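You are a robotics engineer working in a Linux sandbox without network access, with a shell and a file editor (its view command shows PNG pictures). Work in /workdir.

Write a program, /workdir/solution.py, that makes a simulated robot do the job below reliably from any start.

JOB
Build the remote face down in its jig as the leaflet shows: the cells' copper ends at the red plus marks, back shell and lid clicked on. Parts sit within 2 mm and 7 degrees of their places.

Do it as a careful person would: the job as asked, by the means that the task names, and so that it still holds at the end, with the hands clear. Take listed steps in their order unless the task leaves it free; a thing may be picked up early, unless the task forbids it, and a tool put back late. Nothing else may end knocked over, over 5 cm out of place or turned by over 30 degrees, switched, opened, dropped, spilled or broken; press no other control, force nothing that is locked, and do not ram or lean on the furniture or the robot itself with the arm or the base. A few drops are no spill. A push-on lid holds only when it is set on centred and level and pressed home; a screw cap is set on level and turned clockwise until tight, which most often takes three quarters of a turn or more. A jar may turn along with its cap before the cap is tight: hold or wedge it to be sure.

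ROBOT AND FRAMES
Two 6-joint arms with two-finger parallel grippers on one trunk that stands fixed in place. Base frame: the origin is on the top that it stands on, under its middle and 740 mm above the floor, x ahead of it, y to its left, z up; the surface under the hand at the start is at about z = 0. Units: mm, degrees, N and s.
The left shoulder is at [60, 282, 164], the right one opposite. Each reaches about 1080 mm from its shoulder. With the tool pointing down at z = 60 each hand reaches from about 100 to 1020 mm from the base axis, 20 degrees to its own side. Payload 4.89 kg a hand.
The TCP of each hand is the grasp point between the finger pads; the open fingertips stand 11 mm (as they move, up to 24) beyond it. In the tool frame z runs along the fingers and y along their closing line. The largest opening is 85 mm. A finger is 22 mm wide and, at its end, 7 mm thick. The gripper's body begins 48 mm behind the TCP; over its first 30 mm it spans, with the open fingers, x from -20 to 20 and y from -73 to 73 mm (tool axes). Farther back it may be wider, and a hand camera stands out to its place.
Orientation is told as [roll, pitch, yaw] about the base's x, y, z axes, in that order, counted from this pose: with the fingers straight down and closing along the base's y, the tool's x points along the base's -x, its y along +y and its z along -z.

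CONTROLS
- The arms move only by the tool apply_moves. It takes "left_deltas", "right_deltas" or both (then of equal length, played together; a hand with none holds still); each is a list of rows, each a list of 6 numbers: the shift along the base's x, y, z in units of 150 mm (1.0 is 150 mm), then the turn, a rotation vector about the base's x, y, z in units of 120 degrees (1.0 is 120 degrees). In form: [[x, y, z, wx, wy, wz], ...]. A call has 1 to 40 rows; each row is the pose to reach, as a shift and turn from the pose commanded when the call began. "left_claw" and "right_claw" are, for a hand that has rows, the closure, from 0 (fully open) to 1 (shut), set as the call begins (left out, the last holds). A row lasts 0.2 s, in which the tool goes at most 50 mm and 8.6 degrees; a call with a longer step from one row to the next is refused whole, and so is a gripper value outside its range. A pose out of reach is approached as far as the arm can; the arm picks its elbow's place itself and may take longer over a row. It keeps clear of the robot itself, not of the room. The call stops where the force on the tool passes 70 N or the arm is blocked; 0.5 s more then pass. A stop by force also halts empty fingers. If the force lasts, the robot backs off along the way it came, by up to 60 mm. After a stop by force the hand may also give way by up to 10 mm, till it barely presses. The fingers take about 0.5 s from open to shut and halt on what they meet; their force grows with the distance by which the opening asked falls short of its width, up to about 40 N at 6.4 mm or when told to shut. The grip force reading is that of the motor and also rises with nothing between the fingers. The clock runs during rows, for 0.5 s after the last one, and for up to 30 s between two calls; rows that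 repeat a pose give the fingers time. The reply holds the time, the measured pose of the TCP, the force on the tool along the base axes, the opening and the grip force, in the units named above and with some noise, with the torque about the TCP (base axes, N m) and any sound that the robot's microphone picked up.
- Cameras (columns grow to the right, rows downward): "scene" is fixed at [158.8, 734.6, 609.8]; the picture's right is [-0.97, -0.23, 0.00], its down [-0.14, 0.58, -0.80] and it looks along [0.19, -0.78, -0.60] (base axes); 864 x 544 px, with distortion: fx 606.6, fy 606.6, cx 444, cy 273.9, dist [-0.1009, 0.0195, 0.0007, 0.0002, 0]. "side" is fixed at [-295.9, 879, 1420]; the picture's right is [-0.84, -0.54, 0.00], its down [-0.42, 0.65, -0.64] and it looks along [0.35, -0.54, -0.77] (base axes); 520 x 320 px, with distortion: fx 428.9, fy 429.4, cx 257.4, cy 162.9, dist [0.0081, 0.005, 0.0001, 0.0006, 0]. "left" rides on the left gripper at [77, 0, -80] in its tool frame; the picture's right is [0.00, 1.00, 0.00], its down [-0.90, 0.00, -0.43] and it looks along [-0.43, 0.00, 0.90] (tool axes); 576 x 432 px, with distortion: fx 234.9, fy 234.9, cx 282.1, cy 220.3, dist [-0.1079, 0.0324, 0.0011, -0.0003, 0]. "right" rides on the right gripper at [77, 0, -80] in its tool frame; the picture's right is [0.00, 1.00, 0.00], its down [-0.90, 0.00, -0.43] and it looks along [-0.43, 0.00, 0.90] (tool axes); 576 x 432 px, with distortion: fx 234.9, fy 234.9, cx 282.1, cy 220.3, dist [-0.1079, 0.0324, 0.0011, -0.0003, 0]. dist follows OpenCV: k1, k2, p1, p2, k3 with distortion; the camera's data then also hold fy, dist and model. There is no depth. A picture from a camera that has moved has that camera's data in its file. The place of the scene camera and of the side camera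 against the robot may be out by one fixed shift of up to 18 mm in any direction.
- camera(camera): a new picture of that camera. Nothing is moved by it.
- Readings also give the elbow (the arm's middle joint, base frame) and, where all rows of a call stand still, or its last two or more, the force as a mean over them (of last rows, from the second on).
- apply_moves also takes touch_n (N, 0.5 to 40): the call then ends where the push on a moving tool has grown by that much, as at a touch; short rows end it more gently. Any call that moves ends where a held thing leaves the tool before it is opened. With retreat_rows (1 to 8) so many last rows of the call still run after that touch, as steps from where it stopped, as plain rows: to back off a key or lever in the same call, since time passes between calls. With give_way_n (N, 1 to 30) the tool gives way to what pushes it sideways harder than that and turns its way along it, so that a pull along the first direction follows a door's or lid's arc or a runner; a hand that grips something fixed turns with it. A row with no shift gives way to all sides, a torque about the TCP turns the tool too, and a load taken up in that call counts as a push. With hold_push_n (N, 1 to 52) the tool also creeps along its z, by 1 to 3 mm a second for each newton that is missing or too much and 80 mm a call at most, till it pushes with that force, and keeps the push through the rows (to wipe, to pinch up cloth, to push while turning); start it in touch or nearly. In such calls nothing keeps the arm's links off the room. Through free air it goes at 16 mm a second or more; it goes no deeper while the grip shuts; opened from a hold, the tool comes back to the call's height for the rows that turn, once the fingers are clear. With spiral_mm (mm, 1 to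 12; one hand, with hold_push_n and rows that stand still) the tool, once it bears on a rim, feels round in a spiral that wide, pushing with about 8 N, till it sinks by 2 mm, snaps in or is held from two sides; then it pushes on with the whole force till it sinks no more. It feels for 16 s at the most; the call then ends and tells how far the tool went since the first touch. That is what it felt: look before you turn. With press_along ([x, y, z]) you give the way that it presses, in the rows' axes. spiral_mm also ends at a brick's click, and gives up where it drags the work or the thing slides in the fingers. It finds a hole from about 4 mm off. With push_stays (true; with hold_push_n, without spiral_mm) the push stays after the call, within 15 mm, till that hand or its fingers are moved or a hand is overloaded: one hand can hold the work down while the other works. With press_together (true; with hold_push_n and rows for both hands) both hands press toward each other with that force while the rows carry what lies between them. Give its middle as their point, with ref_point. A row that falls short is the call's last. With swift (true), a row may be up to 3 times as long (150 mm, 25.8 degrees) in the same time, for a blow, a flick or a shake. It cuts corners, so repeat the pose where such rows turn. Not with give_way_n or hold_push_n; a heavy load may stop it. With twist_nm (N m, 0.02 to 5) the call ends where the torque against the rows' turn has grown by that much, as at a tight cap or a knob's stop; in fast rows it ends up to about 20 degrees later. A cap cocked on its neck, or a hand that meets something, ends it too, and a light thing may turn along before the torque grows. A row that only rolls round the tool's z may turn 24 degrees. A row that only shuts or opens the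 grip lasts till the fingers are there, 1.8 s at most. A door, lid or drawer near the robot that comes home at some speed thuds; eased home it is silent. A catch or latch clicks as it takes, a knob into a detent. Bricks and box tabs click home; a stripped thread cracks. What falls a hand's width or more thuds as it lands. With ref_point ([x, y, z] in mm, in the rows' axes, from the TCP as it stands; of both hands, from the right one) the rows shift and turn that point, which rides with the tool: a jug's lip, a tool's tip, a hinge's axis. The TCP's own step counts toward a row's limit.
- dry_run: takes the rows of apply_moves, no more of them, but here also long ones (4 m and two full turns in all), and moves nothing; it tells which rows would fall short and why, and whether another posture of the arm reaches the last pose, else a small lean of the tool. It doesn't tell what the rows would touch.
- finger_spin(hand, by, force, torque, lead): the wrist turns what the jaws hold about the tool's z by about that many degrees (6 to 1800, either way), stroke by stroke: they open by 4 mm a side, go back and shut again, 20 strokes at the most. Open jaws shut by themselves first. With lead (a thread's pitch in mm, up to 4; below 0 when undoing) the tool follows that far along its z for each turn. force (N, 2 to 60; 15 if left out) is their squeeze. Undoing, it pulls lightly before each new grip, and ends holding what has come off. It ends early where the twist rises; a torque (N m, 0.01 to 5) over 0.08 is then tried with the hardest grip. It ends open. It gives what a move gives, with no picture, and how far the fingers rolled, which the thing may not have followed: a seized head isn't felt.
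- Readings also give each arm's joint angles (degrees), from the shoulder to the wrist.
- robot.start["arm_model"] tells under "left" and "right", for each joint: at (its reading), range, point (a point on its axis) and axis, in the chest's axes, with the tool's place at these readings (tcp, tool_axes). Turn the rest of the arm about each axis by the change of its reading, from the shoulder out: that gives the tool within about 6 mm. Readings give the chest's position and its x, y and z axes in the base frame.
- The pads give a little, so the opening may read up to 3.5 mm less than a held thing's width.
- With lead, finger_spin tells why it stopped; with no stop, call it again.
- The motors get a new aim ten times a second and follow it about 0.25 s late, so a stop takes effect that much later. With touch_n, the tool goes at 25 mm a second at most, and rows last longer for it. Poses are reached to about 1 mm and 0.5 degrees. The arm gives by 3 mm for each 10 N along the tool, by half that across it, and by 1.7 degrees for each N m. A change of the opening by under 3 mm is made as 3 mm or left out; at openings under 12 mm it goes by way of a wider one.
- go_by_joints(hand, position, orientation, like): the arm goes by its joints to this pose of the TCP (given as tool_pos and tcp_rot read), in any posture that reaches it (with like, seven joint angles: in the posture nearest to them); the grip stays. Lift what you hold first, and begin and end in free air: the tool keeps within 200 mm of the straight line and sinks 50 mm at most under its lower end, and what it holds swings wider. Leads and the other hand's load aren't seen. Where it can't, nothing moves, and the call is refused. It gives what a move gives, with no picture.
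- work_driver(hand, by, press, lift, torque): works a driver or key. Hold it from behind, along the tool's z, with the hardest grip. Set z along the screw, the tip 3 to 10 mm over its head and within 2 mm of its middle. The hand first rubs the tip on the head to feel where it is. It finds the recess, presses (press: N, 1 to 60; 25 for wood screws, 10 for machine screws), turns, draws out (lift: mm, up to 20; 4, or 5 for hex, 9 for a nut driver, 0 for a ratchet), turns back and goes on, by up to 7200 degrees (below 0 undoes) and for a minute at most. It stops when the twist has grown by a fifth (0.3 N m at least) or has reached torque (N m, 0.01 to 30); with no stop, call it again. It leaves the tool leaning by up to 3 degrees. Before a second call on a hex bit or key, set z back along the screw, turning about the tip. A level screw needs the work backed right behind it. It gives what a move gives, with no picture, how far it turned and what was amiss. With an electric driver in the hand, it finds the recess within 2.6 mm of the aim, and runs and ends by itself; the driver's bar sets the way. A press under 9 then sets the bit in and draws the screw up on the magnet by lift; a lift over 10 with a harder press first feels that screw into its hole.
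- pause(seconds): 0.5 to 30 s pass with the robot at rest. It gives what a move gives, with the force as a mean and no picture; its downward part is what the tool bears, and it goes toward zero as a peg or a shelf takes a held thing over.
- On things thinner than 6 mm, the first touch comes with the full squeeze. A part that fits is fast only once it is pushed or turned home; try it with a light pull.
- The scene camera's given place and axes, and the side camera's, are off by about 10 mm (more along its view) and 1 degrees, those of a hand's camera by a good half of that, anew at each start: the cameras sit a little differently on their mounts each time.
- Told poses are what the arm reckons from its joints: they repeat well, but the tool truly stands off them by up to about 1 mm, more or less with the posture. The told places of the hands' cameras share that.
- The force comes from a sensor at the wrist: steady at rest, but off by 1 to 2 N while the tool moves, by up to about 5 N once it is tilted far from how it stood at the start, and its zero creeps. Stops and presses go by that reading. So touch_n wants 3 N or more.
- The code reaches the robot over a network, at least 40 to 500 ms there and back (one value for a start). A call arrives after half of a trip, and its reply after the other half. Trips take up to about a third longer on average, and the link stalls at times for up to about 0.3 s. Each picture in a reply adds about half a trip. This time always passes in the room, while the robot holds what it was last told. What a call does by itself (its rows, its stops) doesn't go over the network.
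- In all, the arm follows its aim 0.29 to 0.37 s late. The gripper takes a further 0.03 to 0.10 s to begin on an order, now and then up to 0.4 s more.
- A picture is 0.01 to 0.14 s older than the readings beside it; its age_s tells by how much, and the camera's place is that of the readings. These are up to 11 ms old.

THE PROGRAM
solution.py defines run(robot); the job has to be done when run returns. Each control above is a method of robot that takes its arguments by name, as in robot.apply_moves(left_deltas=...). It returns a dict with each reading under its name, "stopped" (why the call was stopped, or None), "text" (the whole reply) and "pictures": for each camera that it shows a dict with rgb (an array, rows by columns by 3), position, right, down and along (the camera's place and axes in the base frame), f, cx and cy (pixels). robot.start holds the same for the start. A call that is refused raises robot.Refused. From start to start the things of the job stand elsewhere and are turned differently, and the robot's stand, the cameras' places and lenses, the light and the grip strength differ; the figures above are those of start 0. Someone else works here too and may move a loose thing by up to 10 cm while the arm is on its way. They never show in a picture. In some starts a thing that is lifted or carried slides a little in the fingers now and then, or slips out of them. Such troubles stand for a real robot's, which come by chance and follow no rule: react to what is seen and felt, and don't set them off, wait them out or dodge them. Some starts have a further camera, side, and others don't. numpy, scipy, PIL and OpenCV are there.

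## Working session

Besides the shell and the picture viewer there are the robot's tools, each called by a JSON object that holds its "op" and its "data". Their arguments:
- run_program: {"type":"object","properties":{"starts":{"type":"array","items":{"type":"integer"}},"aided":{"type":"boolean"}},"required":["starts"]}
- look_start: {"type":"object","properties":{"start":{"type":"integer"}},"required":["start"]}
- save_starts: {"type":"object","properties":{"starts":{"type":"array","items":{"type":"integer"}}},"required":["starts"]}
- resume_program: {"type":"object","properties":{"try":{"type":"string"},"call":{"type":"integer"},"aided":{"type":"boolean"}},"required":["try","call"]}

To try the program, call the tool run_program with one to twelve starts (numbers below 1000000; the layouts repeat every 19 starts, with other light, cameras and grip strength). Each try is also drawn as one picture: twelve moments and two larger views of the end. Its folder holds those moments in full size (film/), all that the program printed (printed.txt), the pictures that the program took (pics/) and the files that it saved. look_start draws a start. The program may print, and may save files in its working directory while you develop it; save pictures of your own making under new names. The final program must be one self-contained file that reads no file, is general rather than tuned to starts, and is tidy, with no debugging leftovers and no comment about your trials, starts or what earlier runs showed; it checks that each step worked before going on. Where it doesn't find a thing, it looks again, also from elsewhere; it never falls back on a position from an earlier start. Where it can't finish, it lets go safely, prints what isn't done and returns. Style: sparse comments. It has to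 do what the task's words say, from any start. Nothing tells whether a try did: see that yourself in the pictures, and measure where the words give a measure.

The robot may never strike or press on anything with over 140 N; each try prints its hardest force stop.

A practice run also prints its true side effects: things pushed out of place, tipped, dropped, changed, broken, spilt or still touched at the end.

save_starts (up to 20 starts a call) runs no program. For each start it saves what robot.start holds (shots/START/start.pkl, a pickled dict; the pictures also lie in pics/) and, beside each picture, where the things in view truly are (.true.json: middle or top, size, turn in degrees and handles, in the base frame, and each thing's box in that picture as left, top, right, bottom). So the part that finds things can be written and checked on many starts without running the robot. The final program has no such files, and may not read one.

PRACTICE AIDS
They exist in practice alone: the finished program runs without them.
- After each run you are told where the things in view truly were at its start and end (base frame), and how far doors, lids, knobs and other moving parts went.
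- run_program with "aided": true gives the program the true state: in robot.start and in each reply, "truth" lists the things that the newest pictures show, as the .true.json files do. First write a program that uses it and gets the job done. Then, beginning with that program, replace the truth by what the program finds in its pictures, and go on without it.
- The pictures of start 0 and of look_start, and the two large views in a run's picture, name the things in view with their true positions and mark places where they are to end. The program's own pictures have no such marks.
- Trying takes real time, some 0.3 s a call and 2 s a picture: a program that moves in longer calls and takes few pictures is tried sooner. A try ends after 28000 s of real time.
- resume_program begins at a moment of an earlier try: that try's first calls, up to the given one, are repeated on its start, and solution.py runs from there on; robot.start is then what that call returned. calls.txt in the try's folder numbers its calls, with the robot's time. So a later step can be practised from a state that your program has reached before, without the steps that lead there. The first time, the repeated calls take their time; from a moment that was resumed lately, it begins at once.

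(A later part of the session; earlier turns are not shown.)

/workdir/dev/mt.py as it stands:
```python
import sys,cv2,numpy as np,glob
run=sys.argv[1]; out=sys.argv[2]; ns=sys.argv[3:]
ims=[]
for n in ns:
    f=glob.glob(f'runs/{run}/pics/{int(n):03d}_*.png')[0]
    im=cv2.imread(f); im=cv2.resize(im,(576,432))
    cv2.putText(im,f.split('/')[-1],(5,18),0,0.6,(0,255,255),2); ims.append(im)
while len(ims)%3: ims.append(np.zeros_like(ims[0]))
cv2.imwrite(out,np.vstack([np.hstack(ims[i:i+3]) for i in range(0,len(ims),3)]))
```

View /workdir/tmp/a.png

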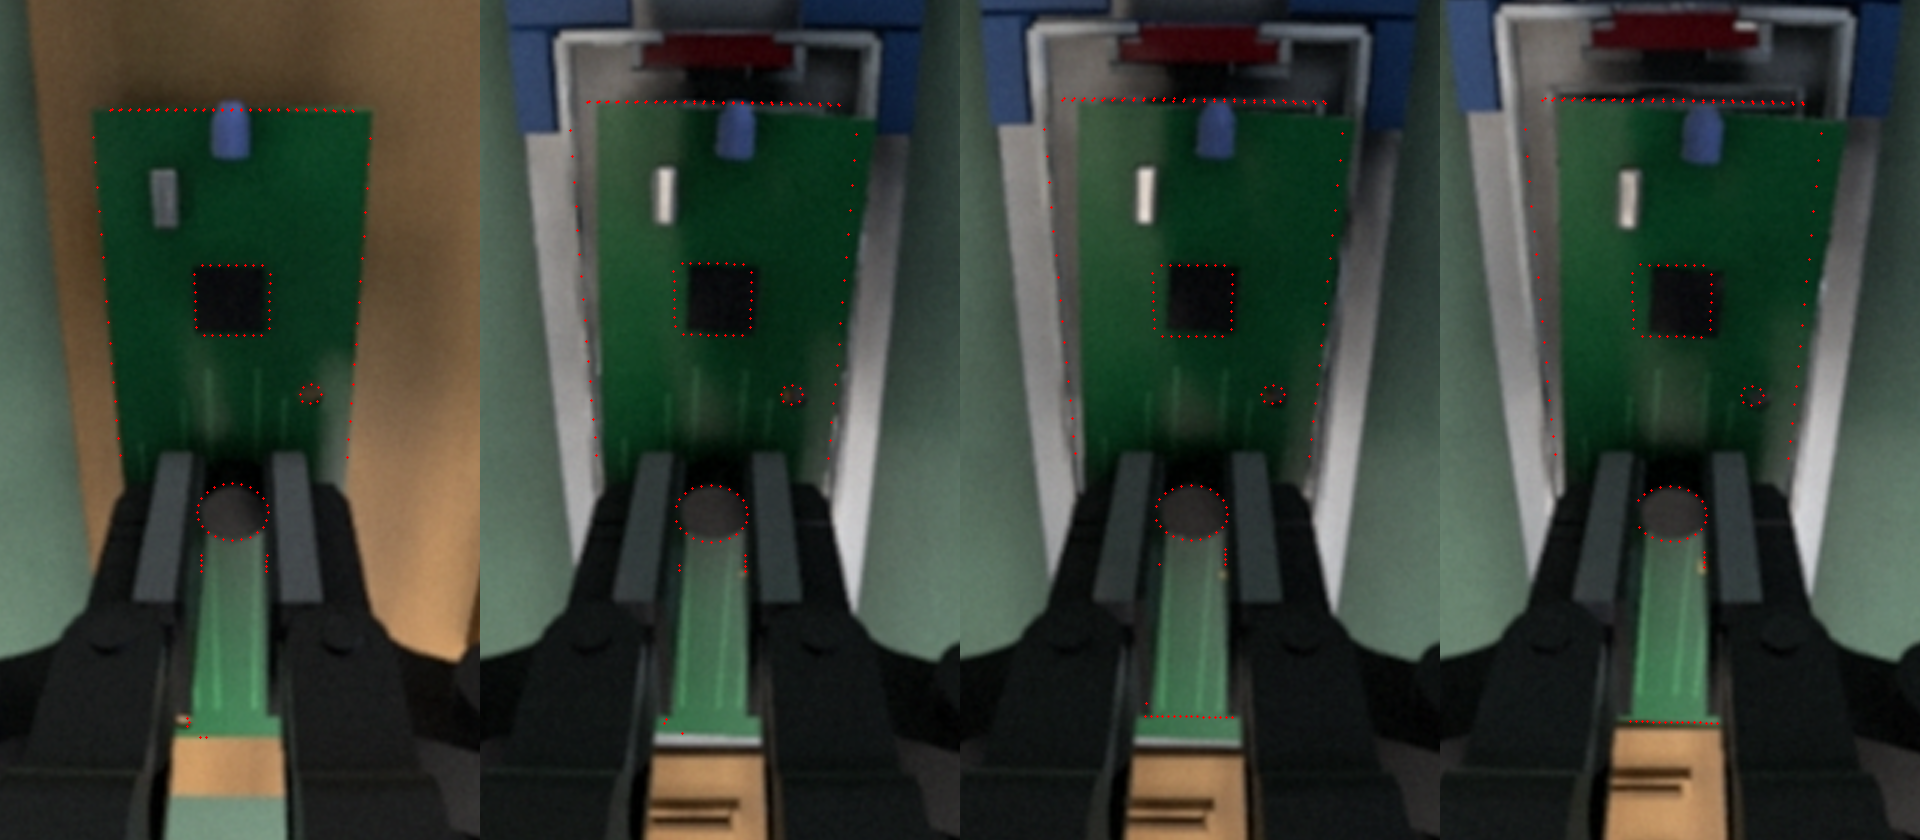

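```bash
cd /workdir; ls runs/040_start5716/pics | grep png | sed 's/.png//;s/_right/r/;s/_left/l/' | tr '\n' ' '; echo; awk '{printf "%s:%s:%s ", $1,$2,substr($4,1,3)}' runs/040_start5716/calls.txt | cut -d' ' -f185-330
```

```text
000l 000r 000_scene 000_side 010r 013r 015r 018r 022r 025r 028r 032r 035r 040l 043l 045l 048l 052l 055l 058l 062l 065l 070l 074l 080l 082l 094l 100r 104r 109r 112r 123r 127r 131r 136r 139r 150r 155r 160r 166r 170r 180r 185r 188r 194r 196r 207r 211r 215r 220r 222r 238r 242r 248l 253r 259l 265r 270l 276r 284l 289r 295l 300r 306l 311r 317l 323l 326l 329l 332l 345r 352l 355l 361l 364l 370l 374l 391l 394l 401l 404l 423l 427l 430l 442r 451l 454l 460l 463l 470l 473l 483l 486l 498r 505r 525r 532r 550r 557r 576r 583r 601r 608r 626r 634r 652r 659r 
185:298.4:cam 186:302.8:app 187:305.4:app 188:307.3:app 189:309.0:app 190:309.0:cam 191:313.6:app 192:313.7:cam 193:315.1:app 194:316.5:app 195:317.8:app 196:319.5:app 197:321.0:app 198:322.5:app 199:323.8:app 200:325.0:app 201:326.8:app 202:327.9:app 203:330.5:app 204:331.6:app 205:332.6:app 206:332.7:cam 207:333.3:dry 208:333.4:dry 209:337.0:app 210:337.0:cam 211:344.5:app 212:344.6:dry 213:344.8:dry 214:350.7:app 215:350.8:cam 216:358.4:app 217:358.8:dry 218:359.0:dry 219:364.9:app 220:365.0:cam 221:372.2:app 222:372.4:dry 223:372.8:dry 224:378.8:app 225:378.8:cam 226:386.2:app 227:386.7:dry 228:386.8:dry 229:392.8:app 230:393.0:cam 231:400.4:app 232:400.6:dry 233:400.7:dry 234:406.6:app 235:406.7:cam 236:414.4:app 237:414.9:dry 238:415.1:dry 239:421.1:app 240:421.2:cam 241:423.5:app 242:424.4:app 243:430.8:app 244:430.9:dry 245:431.1:dry 246:437.1:app 247:437.1:cam 248:444.5:app 249:444.9:dry 250:445.0:dry 251:451.0:app 252:451.0:cam 253:458.4:app 254:458.5:dry 255:458.6:dry 256:464.6:app 257:464.6:cam 258:472.3:app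 259:472.8:dry 260:472.9:dry 261:478.9:app 262:478.9:cam 263:486.4:app 264:486.5:dry 265:486.6:dry 266:492.6:app 267:492.6:cam 268:500.0:app 269:500.4:dry 270:500.6:dry 271:506.5:app 272:506.6:cam 273:514.0:app 274:514.1:dry 275:514.3:dry 276:520.2:app 277:520.3:cam 278:522.3:app 279:523.2:app 280:523.6:dry 281:523.8:dry 282:526.0:app 283:526.1:cam 284:527.6:dry 285:530.5:app 286:530.6:cam 287:533.2:dry 288:534.3:app 289:534.4:cam 290:537.0:dry 291:538.1:app 292:538.1:cam 293:541.0:app 294:544.6:app 295:547.7:app 296:549.0:app 297:550.2:app 298:551.9:app 299:558.9:app 300:559.5:dry 301:559.7:dry 302:564.6:app 303:566.9:app 304:567.0:cam 305:572.9:app 306:575.2:app 307:575.4:dry 308:575.5:dry 309:581.5:app 310:581.5:cam 311:582.7:dry 312:587.0:app 313:587.1:cam 314:590.8:app 315:591.8:app 316:592.2:dry 317:592.3:dry 318:595.0:app 319:595.1:cam 320:596.6:dry 321:599.3:app 322:599.3:cam 323:604.6:app 324:605.7:app 325:606.1:dry 326:606.2:dry 327:608.5:app 328:608.5:cam 329:610.0:dry 330:612.9:app
```

```bash
cd /workdir; python dev/mt.py 040_start5716 tmp/a.png 238 242 248 253 259 265 270 276 284 289 295 300;  python dev/mt.py 040_start5716 tmp/b.png 323 326 329 332 345 352 355 361 364 370 374 391
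```

```text
(no output)
```

View /workdir/tmp/a.png

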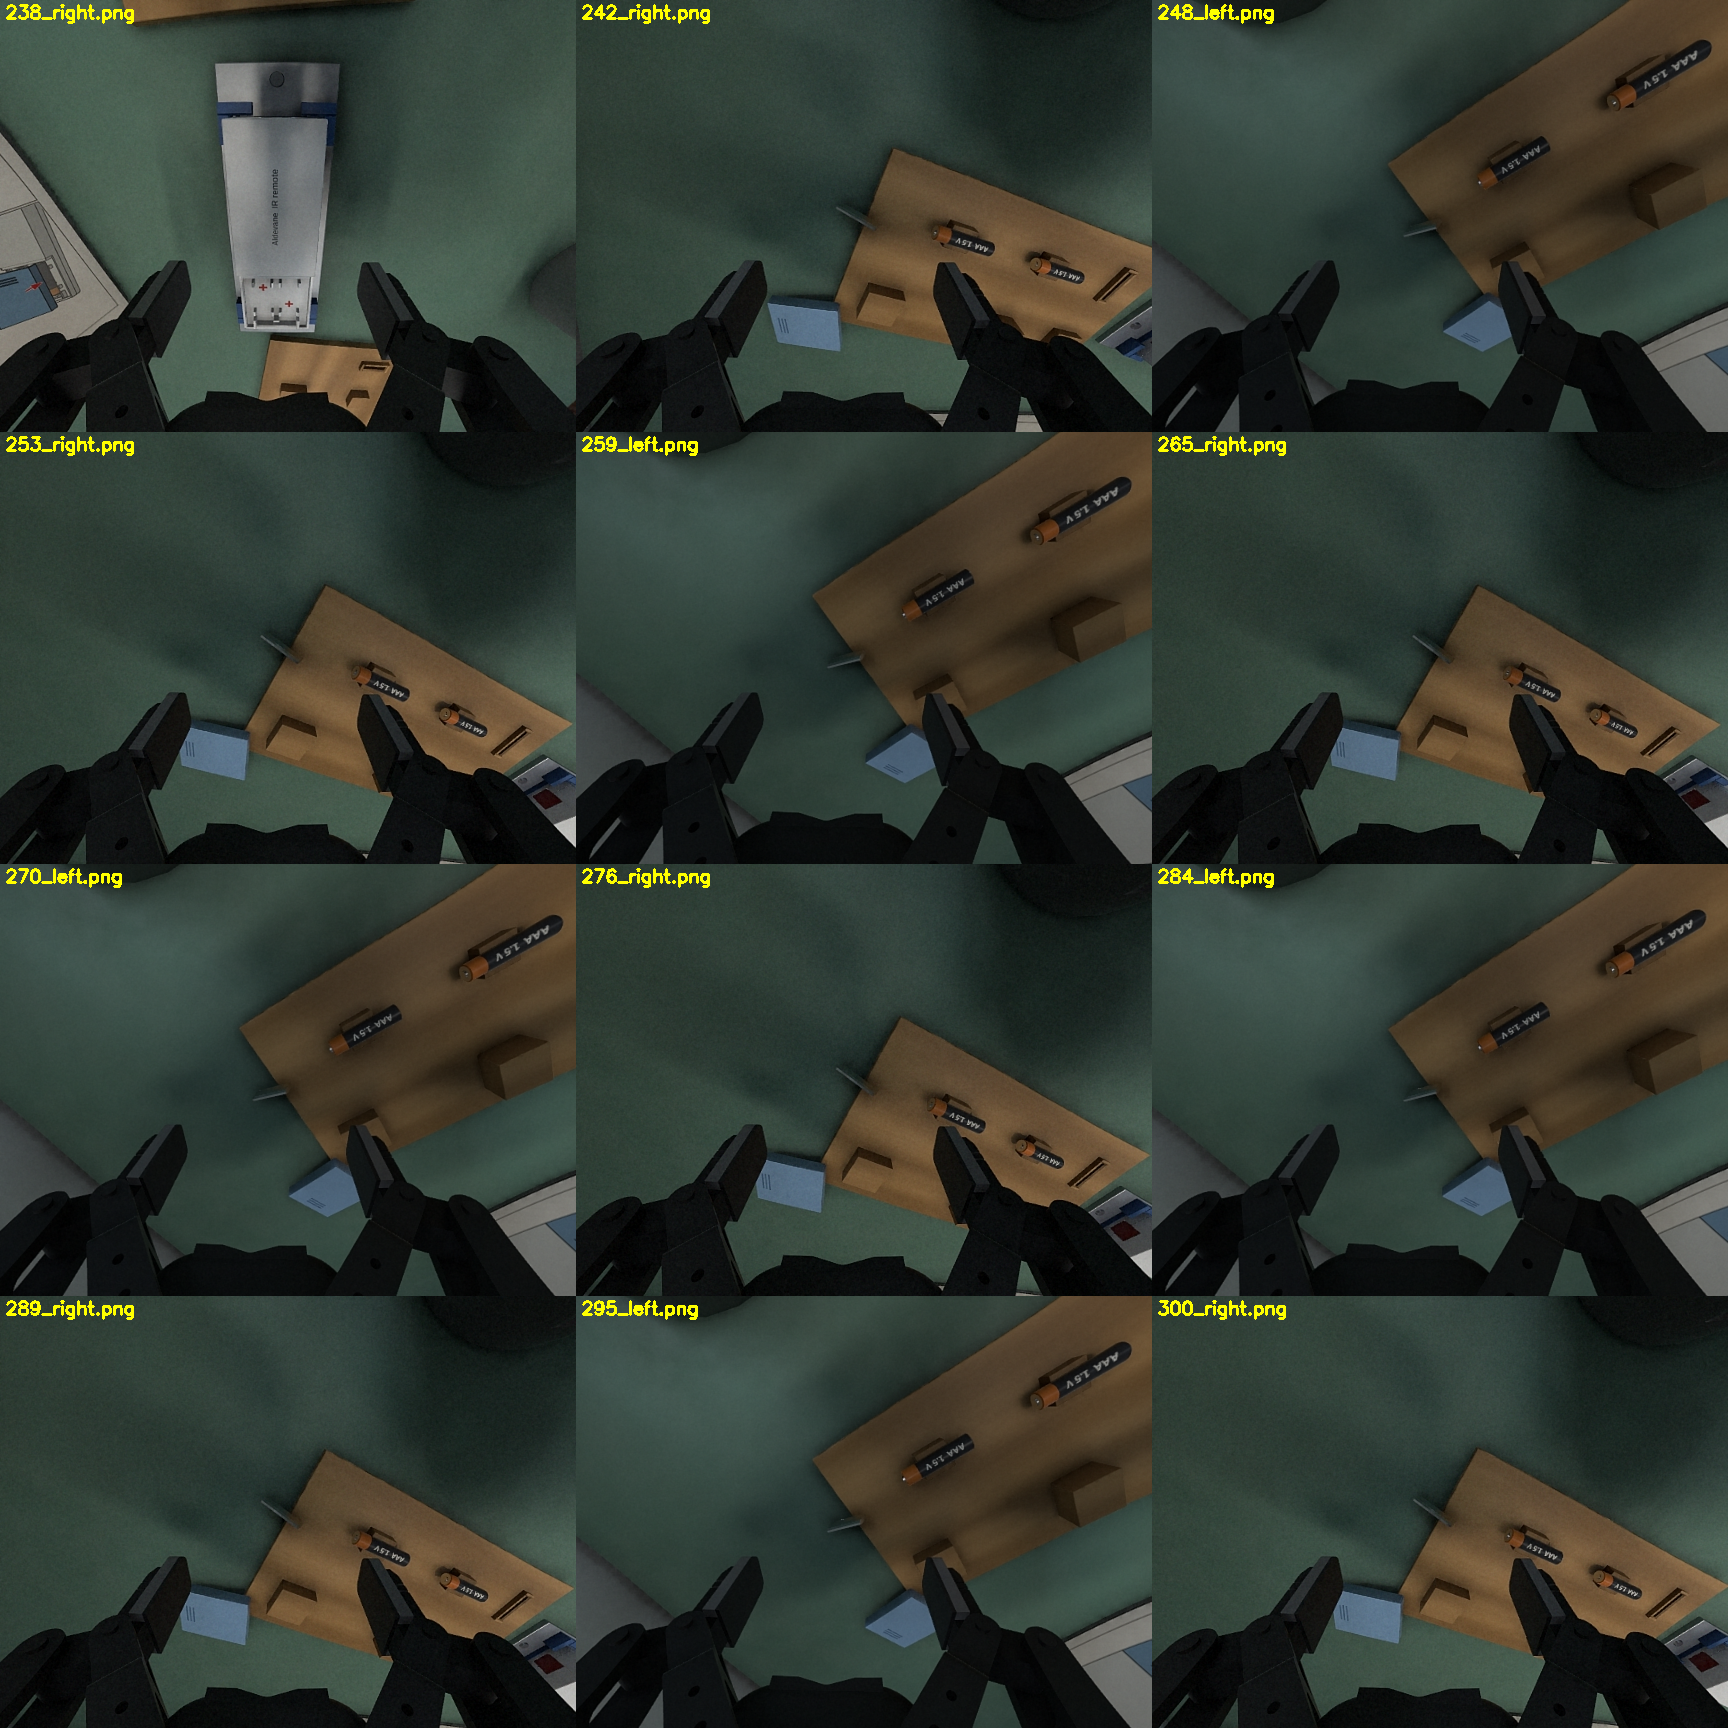

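View /workdir/tmp/b.png

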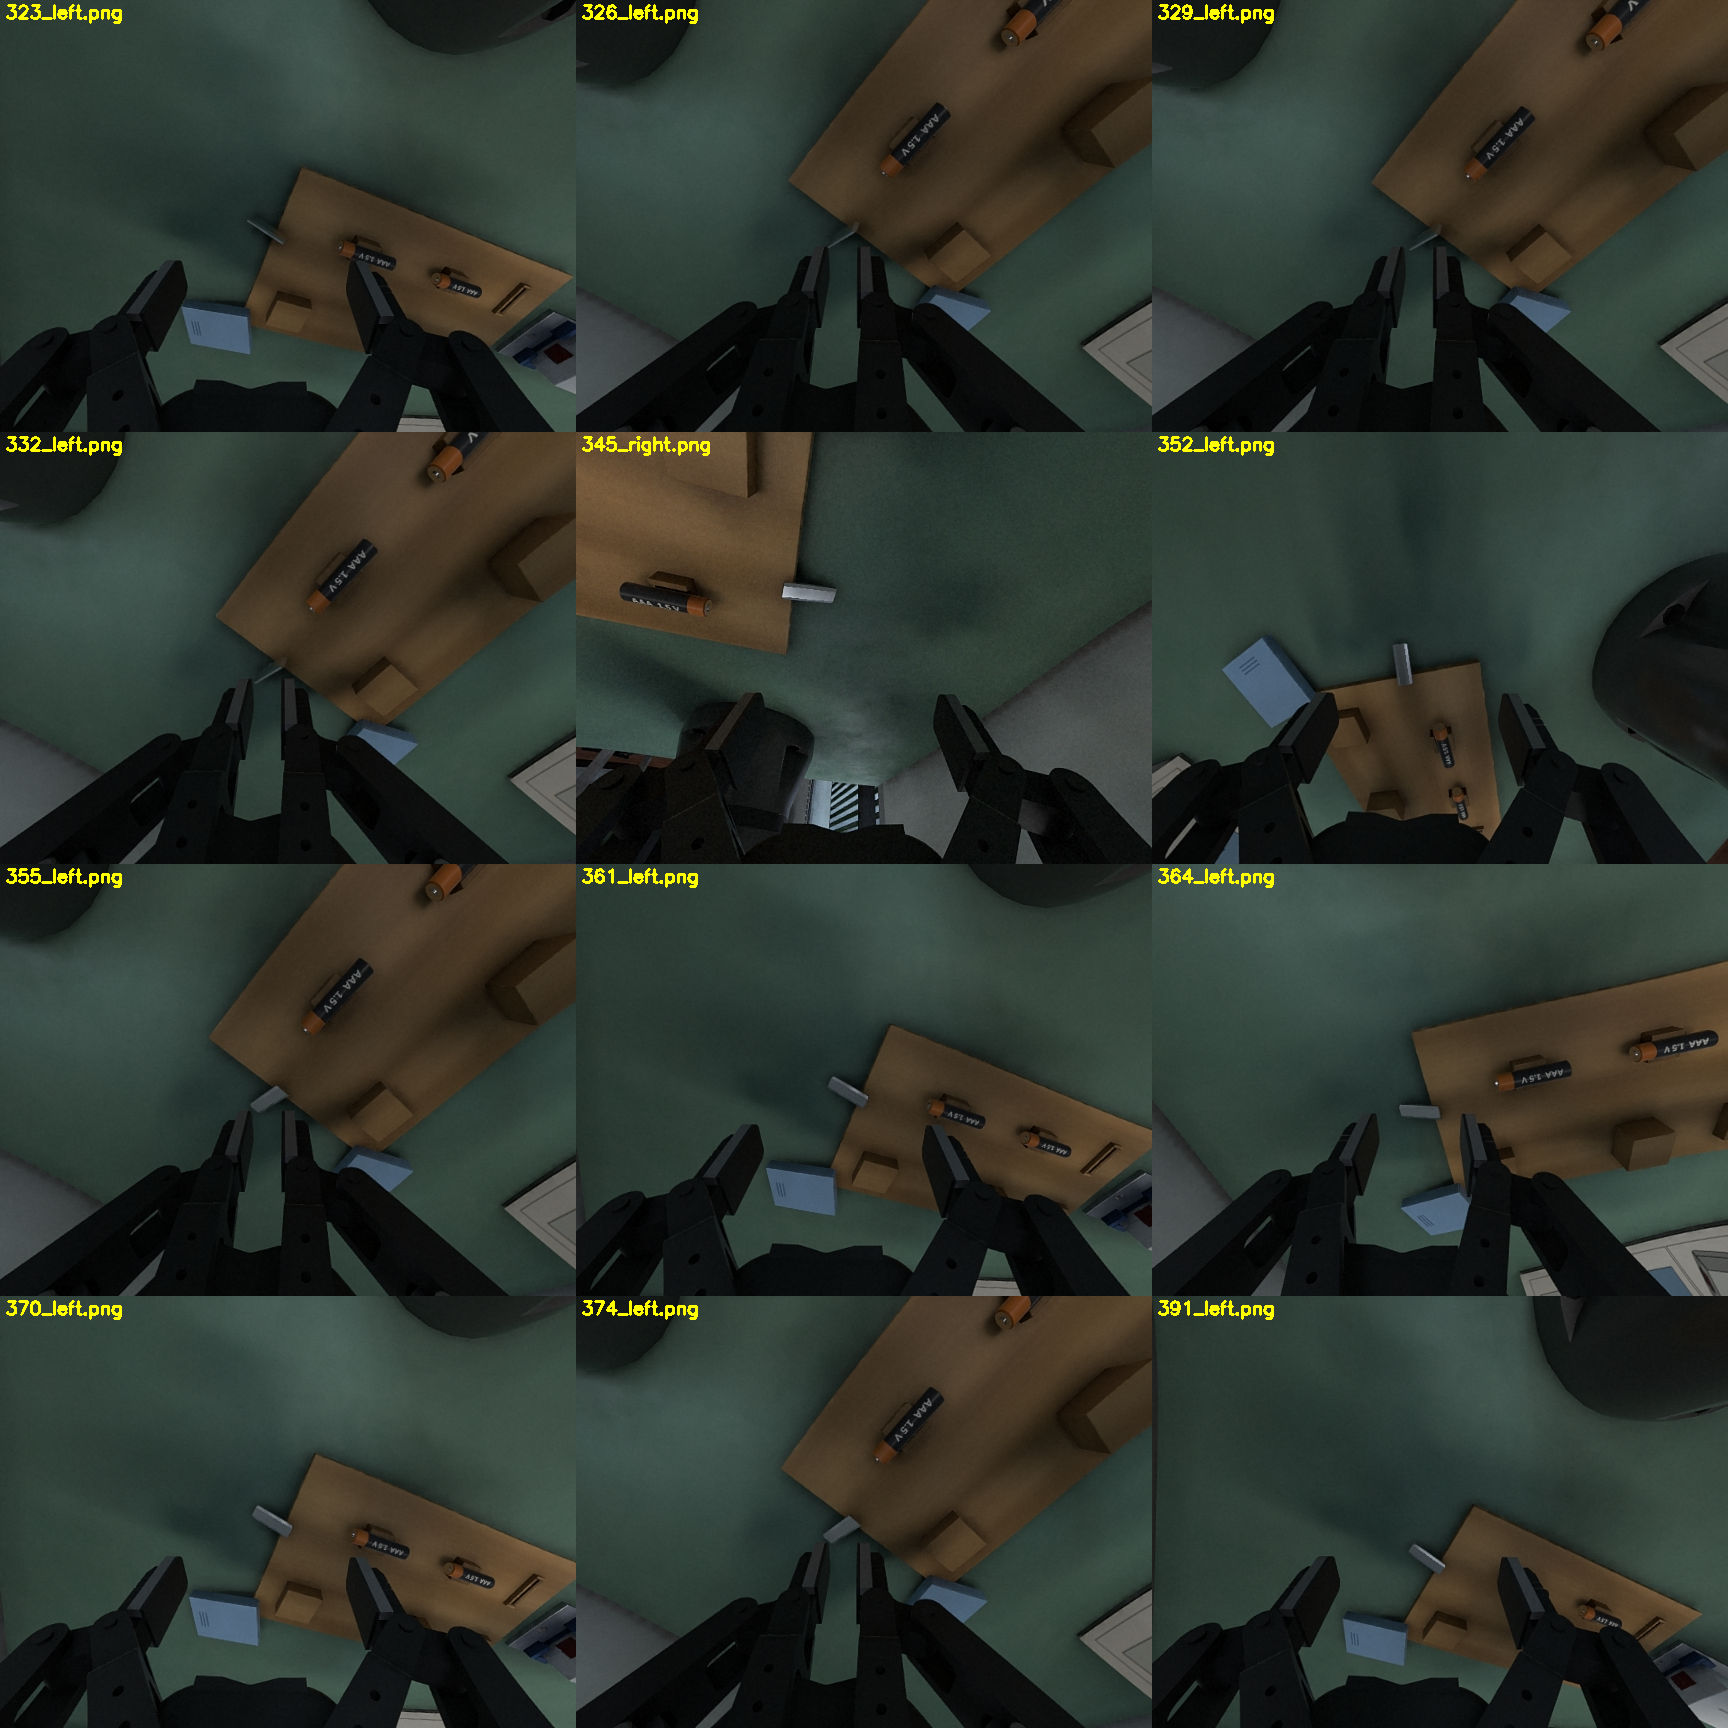

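```bash
cd /workdir; python dev/mt.py 040_start5716 tmp/a.png 404 427 430 454 463 473 486 498 505 525 532 659; awk '{printf "%s:%s:%s ", $1,$2,substr($4,1,3)}' runs/040_start5716/calls.txt | cut -d' ' -f420-520
```

```text
420:759.2:dry 421:759.3:dry 422:760.8:app 423:760.9:cam 424:762.2:dry 425:765.1:app 426:765.1:cam 427:768.5:app 428:772.9:app 429:778.0:app 430:779.2:app 431:780.7:app 432:782.5:app 433:783.0:dry 434:783.2:dry 435:784.3:app 436:784.3:cam 437:785.5:dry 438:787.8:app 439:787.9:cam 440:791.7:app 441:796.3:app 442:804.4:app 443:805.6:app 444:806.9:app 445:808.6:app 446:814.4:app 447:814.6:dry 448:814.7:dry 449:820.9:app 450:821.0:cam 451:822.0:dry 452:823.5:app 453:823.6:dry 454:823.7:dry 455:823.8:dry 456:827.9:app 457:828.0:cam 458:831.5:app 459:835.8:app 460:839.1:app 461:840.4:app 462:841.7:app 463:843.2:app 464:843.7:dry 465:843.8:dry 466:843.9:dry 467:844.0:dry 468:844.0:dry 469:844.1:dry 470:844.2:dry 471:844.3:dry 472:844.3:dry 473:844.4:dry 474:844.5:dry 475:847.2:app 476:847.2:cam 477:848.5:dry 478:849.8:app 479:849.9:dry 480:850.0:dry 481:850.1:dry 482:853.0:app 483:853.0:cam 484:857.4:app 485:861.8:app 486:863.7:app 487:864.9:app 488:866.0:app 489:867.5:app 490:867.9:dry 491:867.9:dry 492:868.0:dry 493:868.1:dry 494:868.1:dry 495:868.2:dry 496:868.3:dry 497:868.4:dry 498:868.5:dry 499:868.5:dry 500:871.2:app 501:871.3:cam 502:872.3:dry 503:873.6:app 504:873.6:dry 505:873.7:dry 506:873.8:dry 507:876.7:app 508:876.8:cam 509:879.6:app 510:884.0:app 511:885.4:app 512:886.7:app 513:888.0:app 514:889.5:app 515:889.7:dry 516:889.8:dry 517:889.9:dry 518:890.0:dry 519:890.0:dry 520:890.1:dry
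```

View /workdir/tmp/a.png

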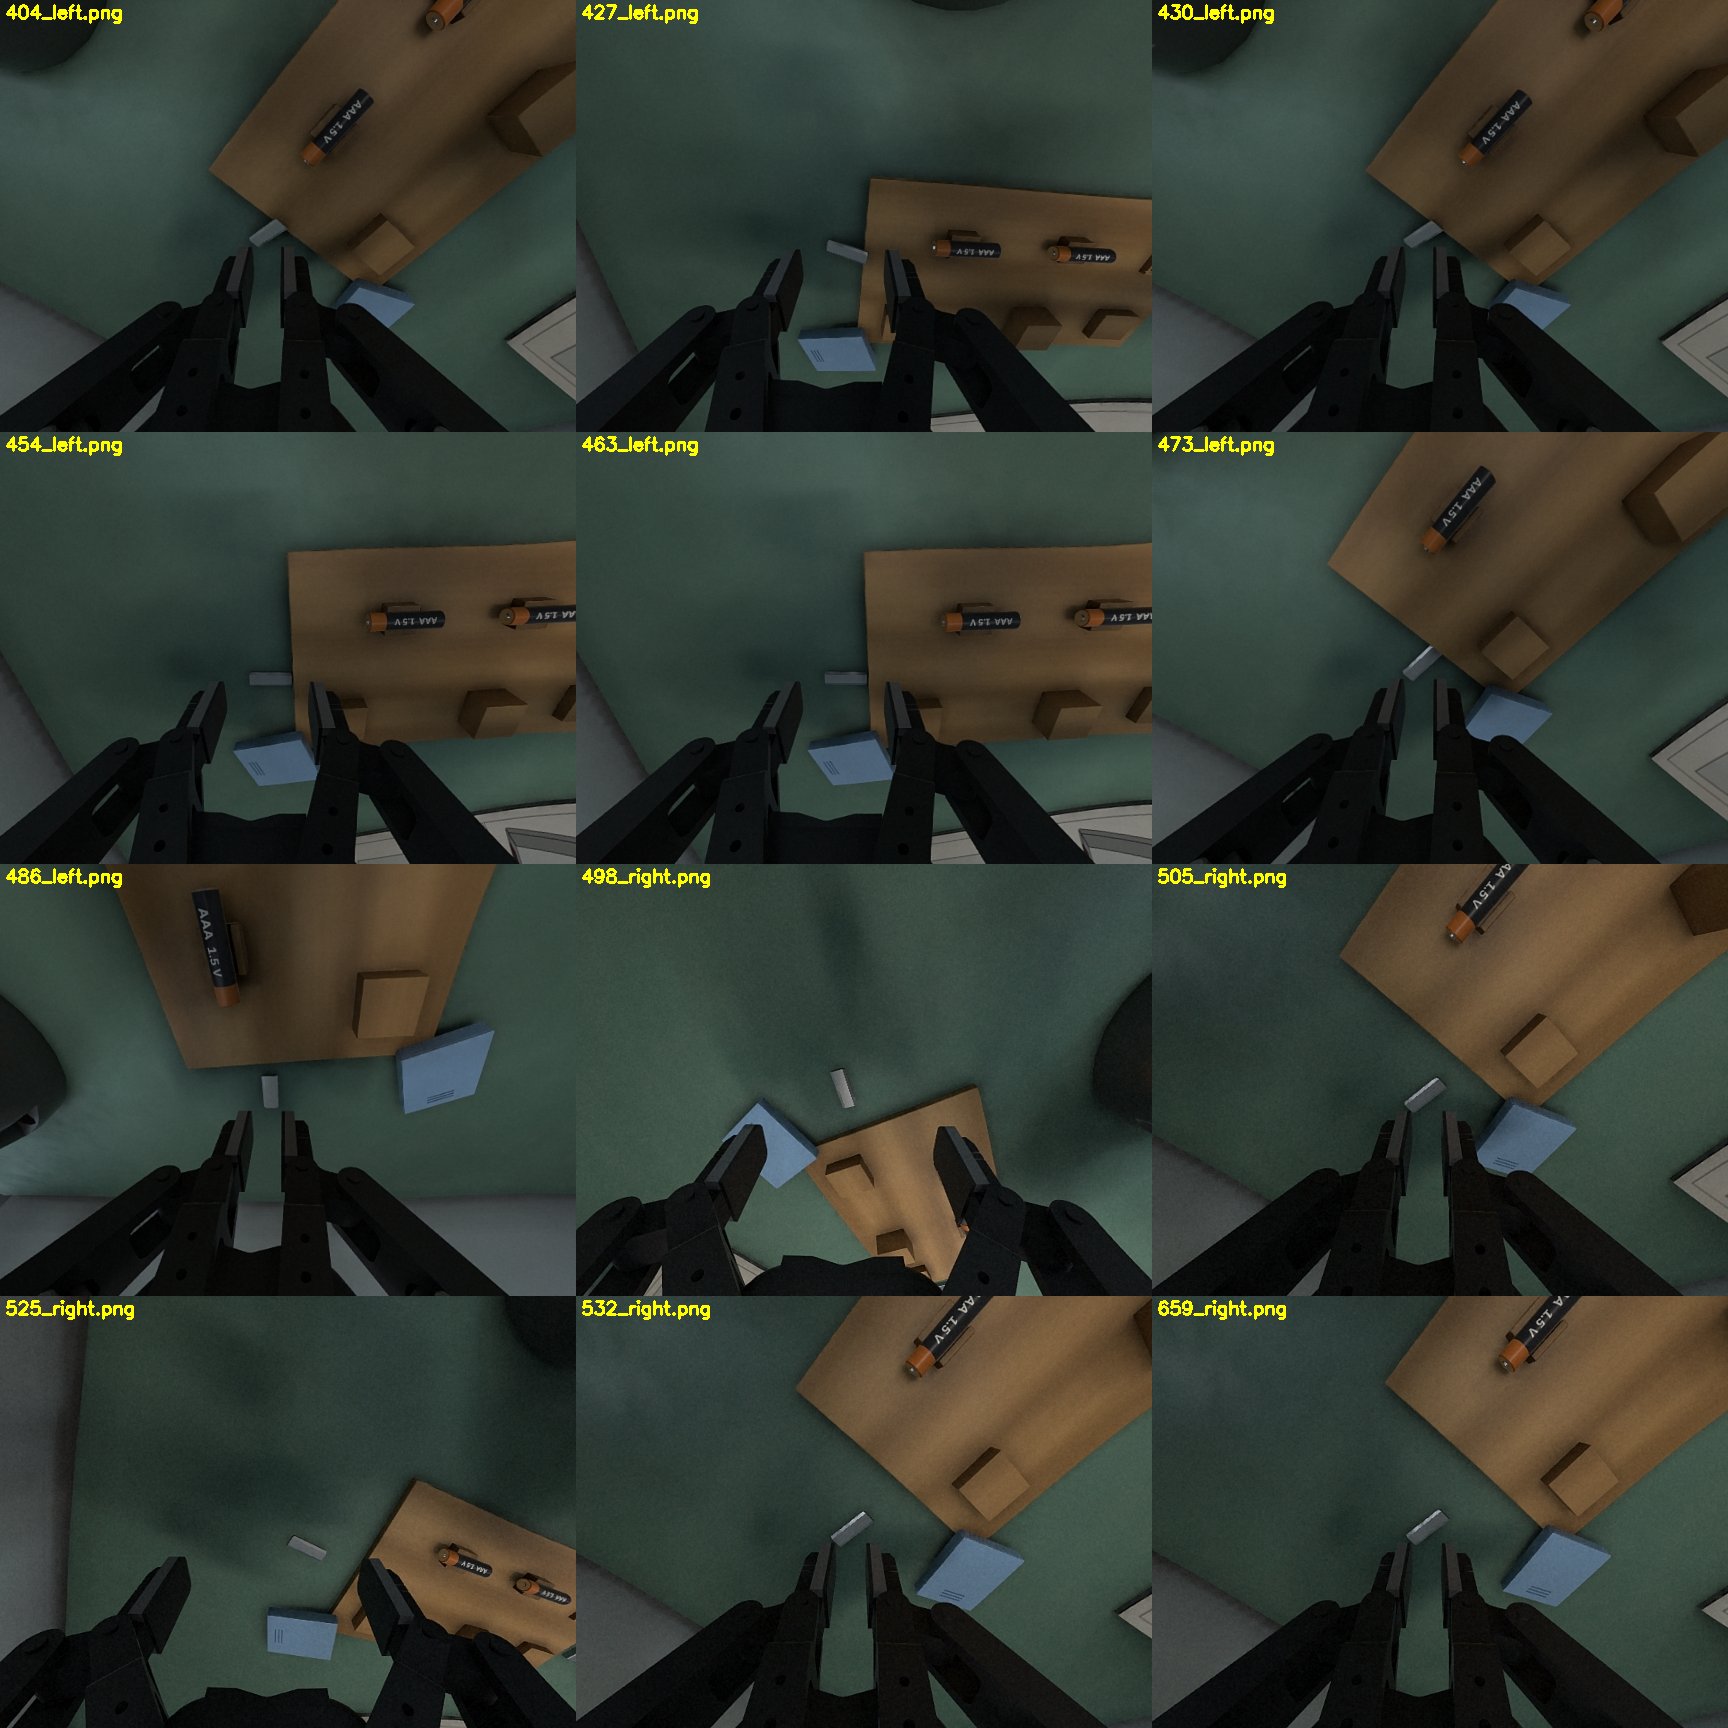

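```bash
cd /workdir; grep -n -A22 "== contact plate" runs/038_start1916/log.txt | cut -c1-170; cat dev/mock.py | head -90; cat dev/res.py | head -30
```

```text
127:[208] == contact plate (wall 1285s, robot 350s)
128-[209] chose right 3 0.00 put
129-[213] seen 1.64 <269.9 -437.7 2.0 r24.9 p2.2 y4.1>
130-[213] part <274.3 -439.3 5.9 r24.0 p0.1 y4.4> 1
131-[214] chose right 3 0.00 put
132-[217] seen 1.67 <274.2 -438.7 6.4 r30.0 p2.7 y3.8>
133-[217] joint 1.53 1.48
134-[217] part <274.7 -439.5 6.2 r24.2 p0.1 y3.2> 2
135-[220] grip [-0.39 -0.09  0.02 -0.3  -0.1   0.14] 2.80 55.3 [-0.6 -2.4  0.7]
136-[222] held [ 0. -0.  0.  0.  0.  0.] 2.80
137-[224] held [ 0. -0.  0.  0.  0.  0.] 2.80
138-[224] jig [-0.48  0.43 -0.08  0.   -0.    0.16] 0.86
139-[226] down 0.94 [-0.27 -0.46  0.88 -0.21 -0.24  0.09] [0.  0.3 0.2]
140-[226] down 0.94 [-0.27 -0.46  0.88 -0.21 -0.24  0.09] [0.  0.3 0.2]
141-[231] press 8 True -0.71 [-0.1  0.   1.7]
142-[234] pressed [ 0.21 -0.02  0.05  0.14  0.02  0.32] 0.62
143-[234] == cell (wall 1470s, robot 405s)
144-[235] marks 0.94 0.00
145-[236] chose right 10.50 0.00 put
146-[239] seen 1.65 <254.5 -287.2 20.3 r2.3 p-0.6 y-84.9>
147-[239] part <254.1 -287.0 19.2 r0.0 p0.0 y-85.5> 1
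148-[240] chose right 10.50 0.00 put
149-[242] seen 1.66 <253.4 -284.5 15.0 r1.5 p3.2 y-85.4>
"""kinematic mock: exercises the task logic with injected failures (no real vision)"""
import pickle,sys,json,traceback,time
for f in ('p1_geometry','p2_models','p3_vision','p4_motion','p5_task'): exec(compile(open(f'/workdir/src/{f}.py').read(),f,'exec'))
seed=int(sys.argv[1]); P=float(sys.argv[2]); rng=np.random.default_rng(seed)
class R:
    class Refused(Exception): pass
    def __init__(s):
        s.start=pickle.load(open('/workdir/shots/0/start.pkl','rb')); s.r={k:v for k,v in s.start.items() if k!='pictures'}; s.n=0
    def dry_run(s,**a): return dict(s.r,text='every row is in reach',stopped=None)
    def camera(s,camera): return dict(s.r,pictures=s.start['pictures'],stopped=None)
    def apply_moves(s,**a):
        s.n+=1; out={}
        for h in (job.left,job.right):
            rows=a.get(h.name+'_deltas')
            if rows is None: continue
            assert 1<=len(rows)<=40
            rows=np.array(rows); T0=h.tool; prev=np.zeros(6)
            for r in rows:
                assert norm(r[:3]-prev[:3])*150<=50.01, 'shift'
                assert turn_between(twist(np.r_[0,0,0,r[3:]*120]),twist(np.r_[0,0,0,prev[3:]*120]))<=8.6,'turn'
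                prev=r
            T=twist(np.r_[0,0,0,prev[3:]*120])@T0; T[:3,3]=T0[:3,3]+prev[:3]*150
            stopped=None
            if 'touch_n' in a and h.opening<1:
                T[2,3]+=2+.4*a['touch_n']+(3 if rng.random()<P else 0); stopped='as much as was asked'
                if a['touch_n']>20 and rng.random()>3*P: out['heard']='snap'
            elif 'touch_n' in a and h.load and rng.random()<3*P: T[2,3]+=6; stopped='as much as was asked'
            if 'hold_push_n' in a and rng.random()<.5 and h.load: T[2,3]-=6
            e=Rotation.from_matrix((T@DOWN)[:3,:3]).as_euler('xyz',degrees=True)
            s.r[h.name+'_tool_pos']=T[:3,3].tolist(); s.r[h.name+'_tcp_rot']=e.tolist()
            if h.name+'_claw' in a:
                w=85.2*(1-a[h.name+'_claw'])
                if h.grip and w<h.grip.width and sys._getframe(4).f_code.co_name=='close_on' and rng.random()>P: w=h.grip.width
                s.r[h.name+'_gripper_width']=w
            if rng.random()<P/8:
                stopped='force'
                if rng.random()<.5 and h.load: s.r[h.name+'_gripper_width']=0.0
        return dict(s.r,stopped=stopped,**out)
job=Job(R())
S=pickle.load(open(f'/workdir/runs/{sys.argv[3]}/states.pkl','rb'))[0]
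TR={STEPS[k]:np.array(T) for k,T in S['places'].items()}
CUR=[None]
def note(*w):
    if w[0] in('==','TROUBLE','GAVE UP'): print(*w,end=' | ')
def recognise(model,views,doubts,guesses=()):
    st=STEPS[len(job.placed)]; return (1.7 if rng.random()>P else .2),TR[st],views[0]
def settle_on(m,T,*a): return 1.7,T
def fit_edges(m,T,*a,**k): return T,.8
def track(m,h,v): return h
def cramped(*a): return rng.random()<.3
def survey():
    for h in (job.left,job.right):
        h.mount=np.array(S['mounts'][h.name]); job.jig[h]=np.array(S['jig'][h.name]); T=h.rest if h is job.right else tool_at(380,250,340)
        job.link.robot.r[h.name+'_tool_pos']=T[:3,3].tolist(); job.link.robot.r[h.name+'_tcp_rot']=Rotation.from_matrix((T@DOWN)[:3,:3]).as_euler('xyz',degrees=True).tolist()
    job.link.readings.update(job.link.robot.r); job.hand=job.left
    job.room.left,job.room.right,job.room.front=S['room'][:3]; job.room.leaflet=np.array(S['room'][3]); job.room.leaflet_boxes=LEAFLET.boxes
    job.places=dict(TR)
job.survey=survey
t=time.time(); job.run(); print('calls',job.link.robot.n,round(time.time()-t),'s')
"""res.py RUN PLACED >> solution.py : resume at the beginning of that step; prints the call on stderr"""
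import sys,pickle
S=[s for s in pickle.load(open(f'/workdir/runs/{sys.argv[1]}/states.pkl','rb')) if s['placed']==int(sys.argv[2])][0]
print('RESUME =',S); print('call',S['call'],file=sys.stderr)
```

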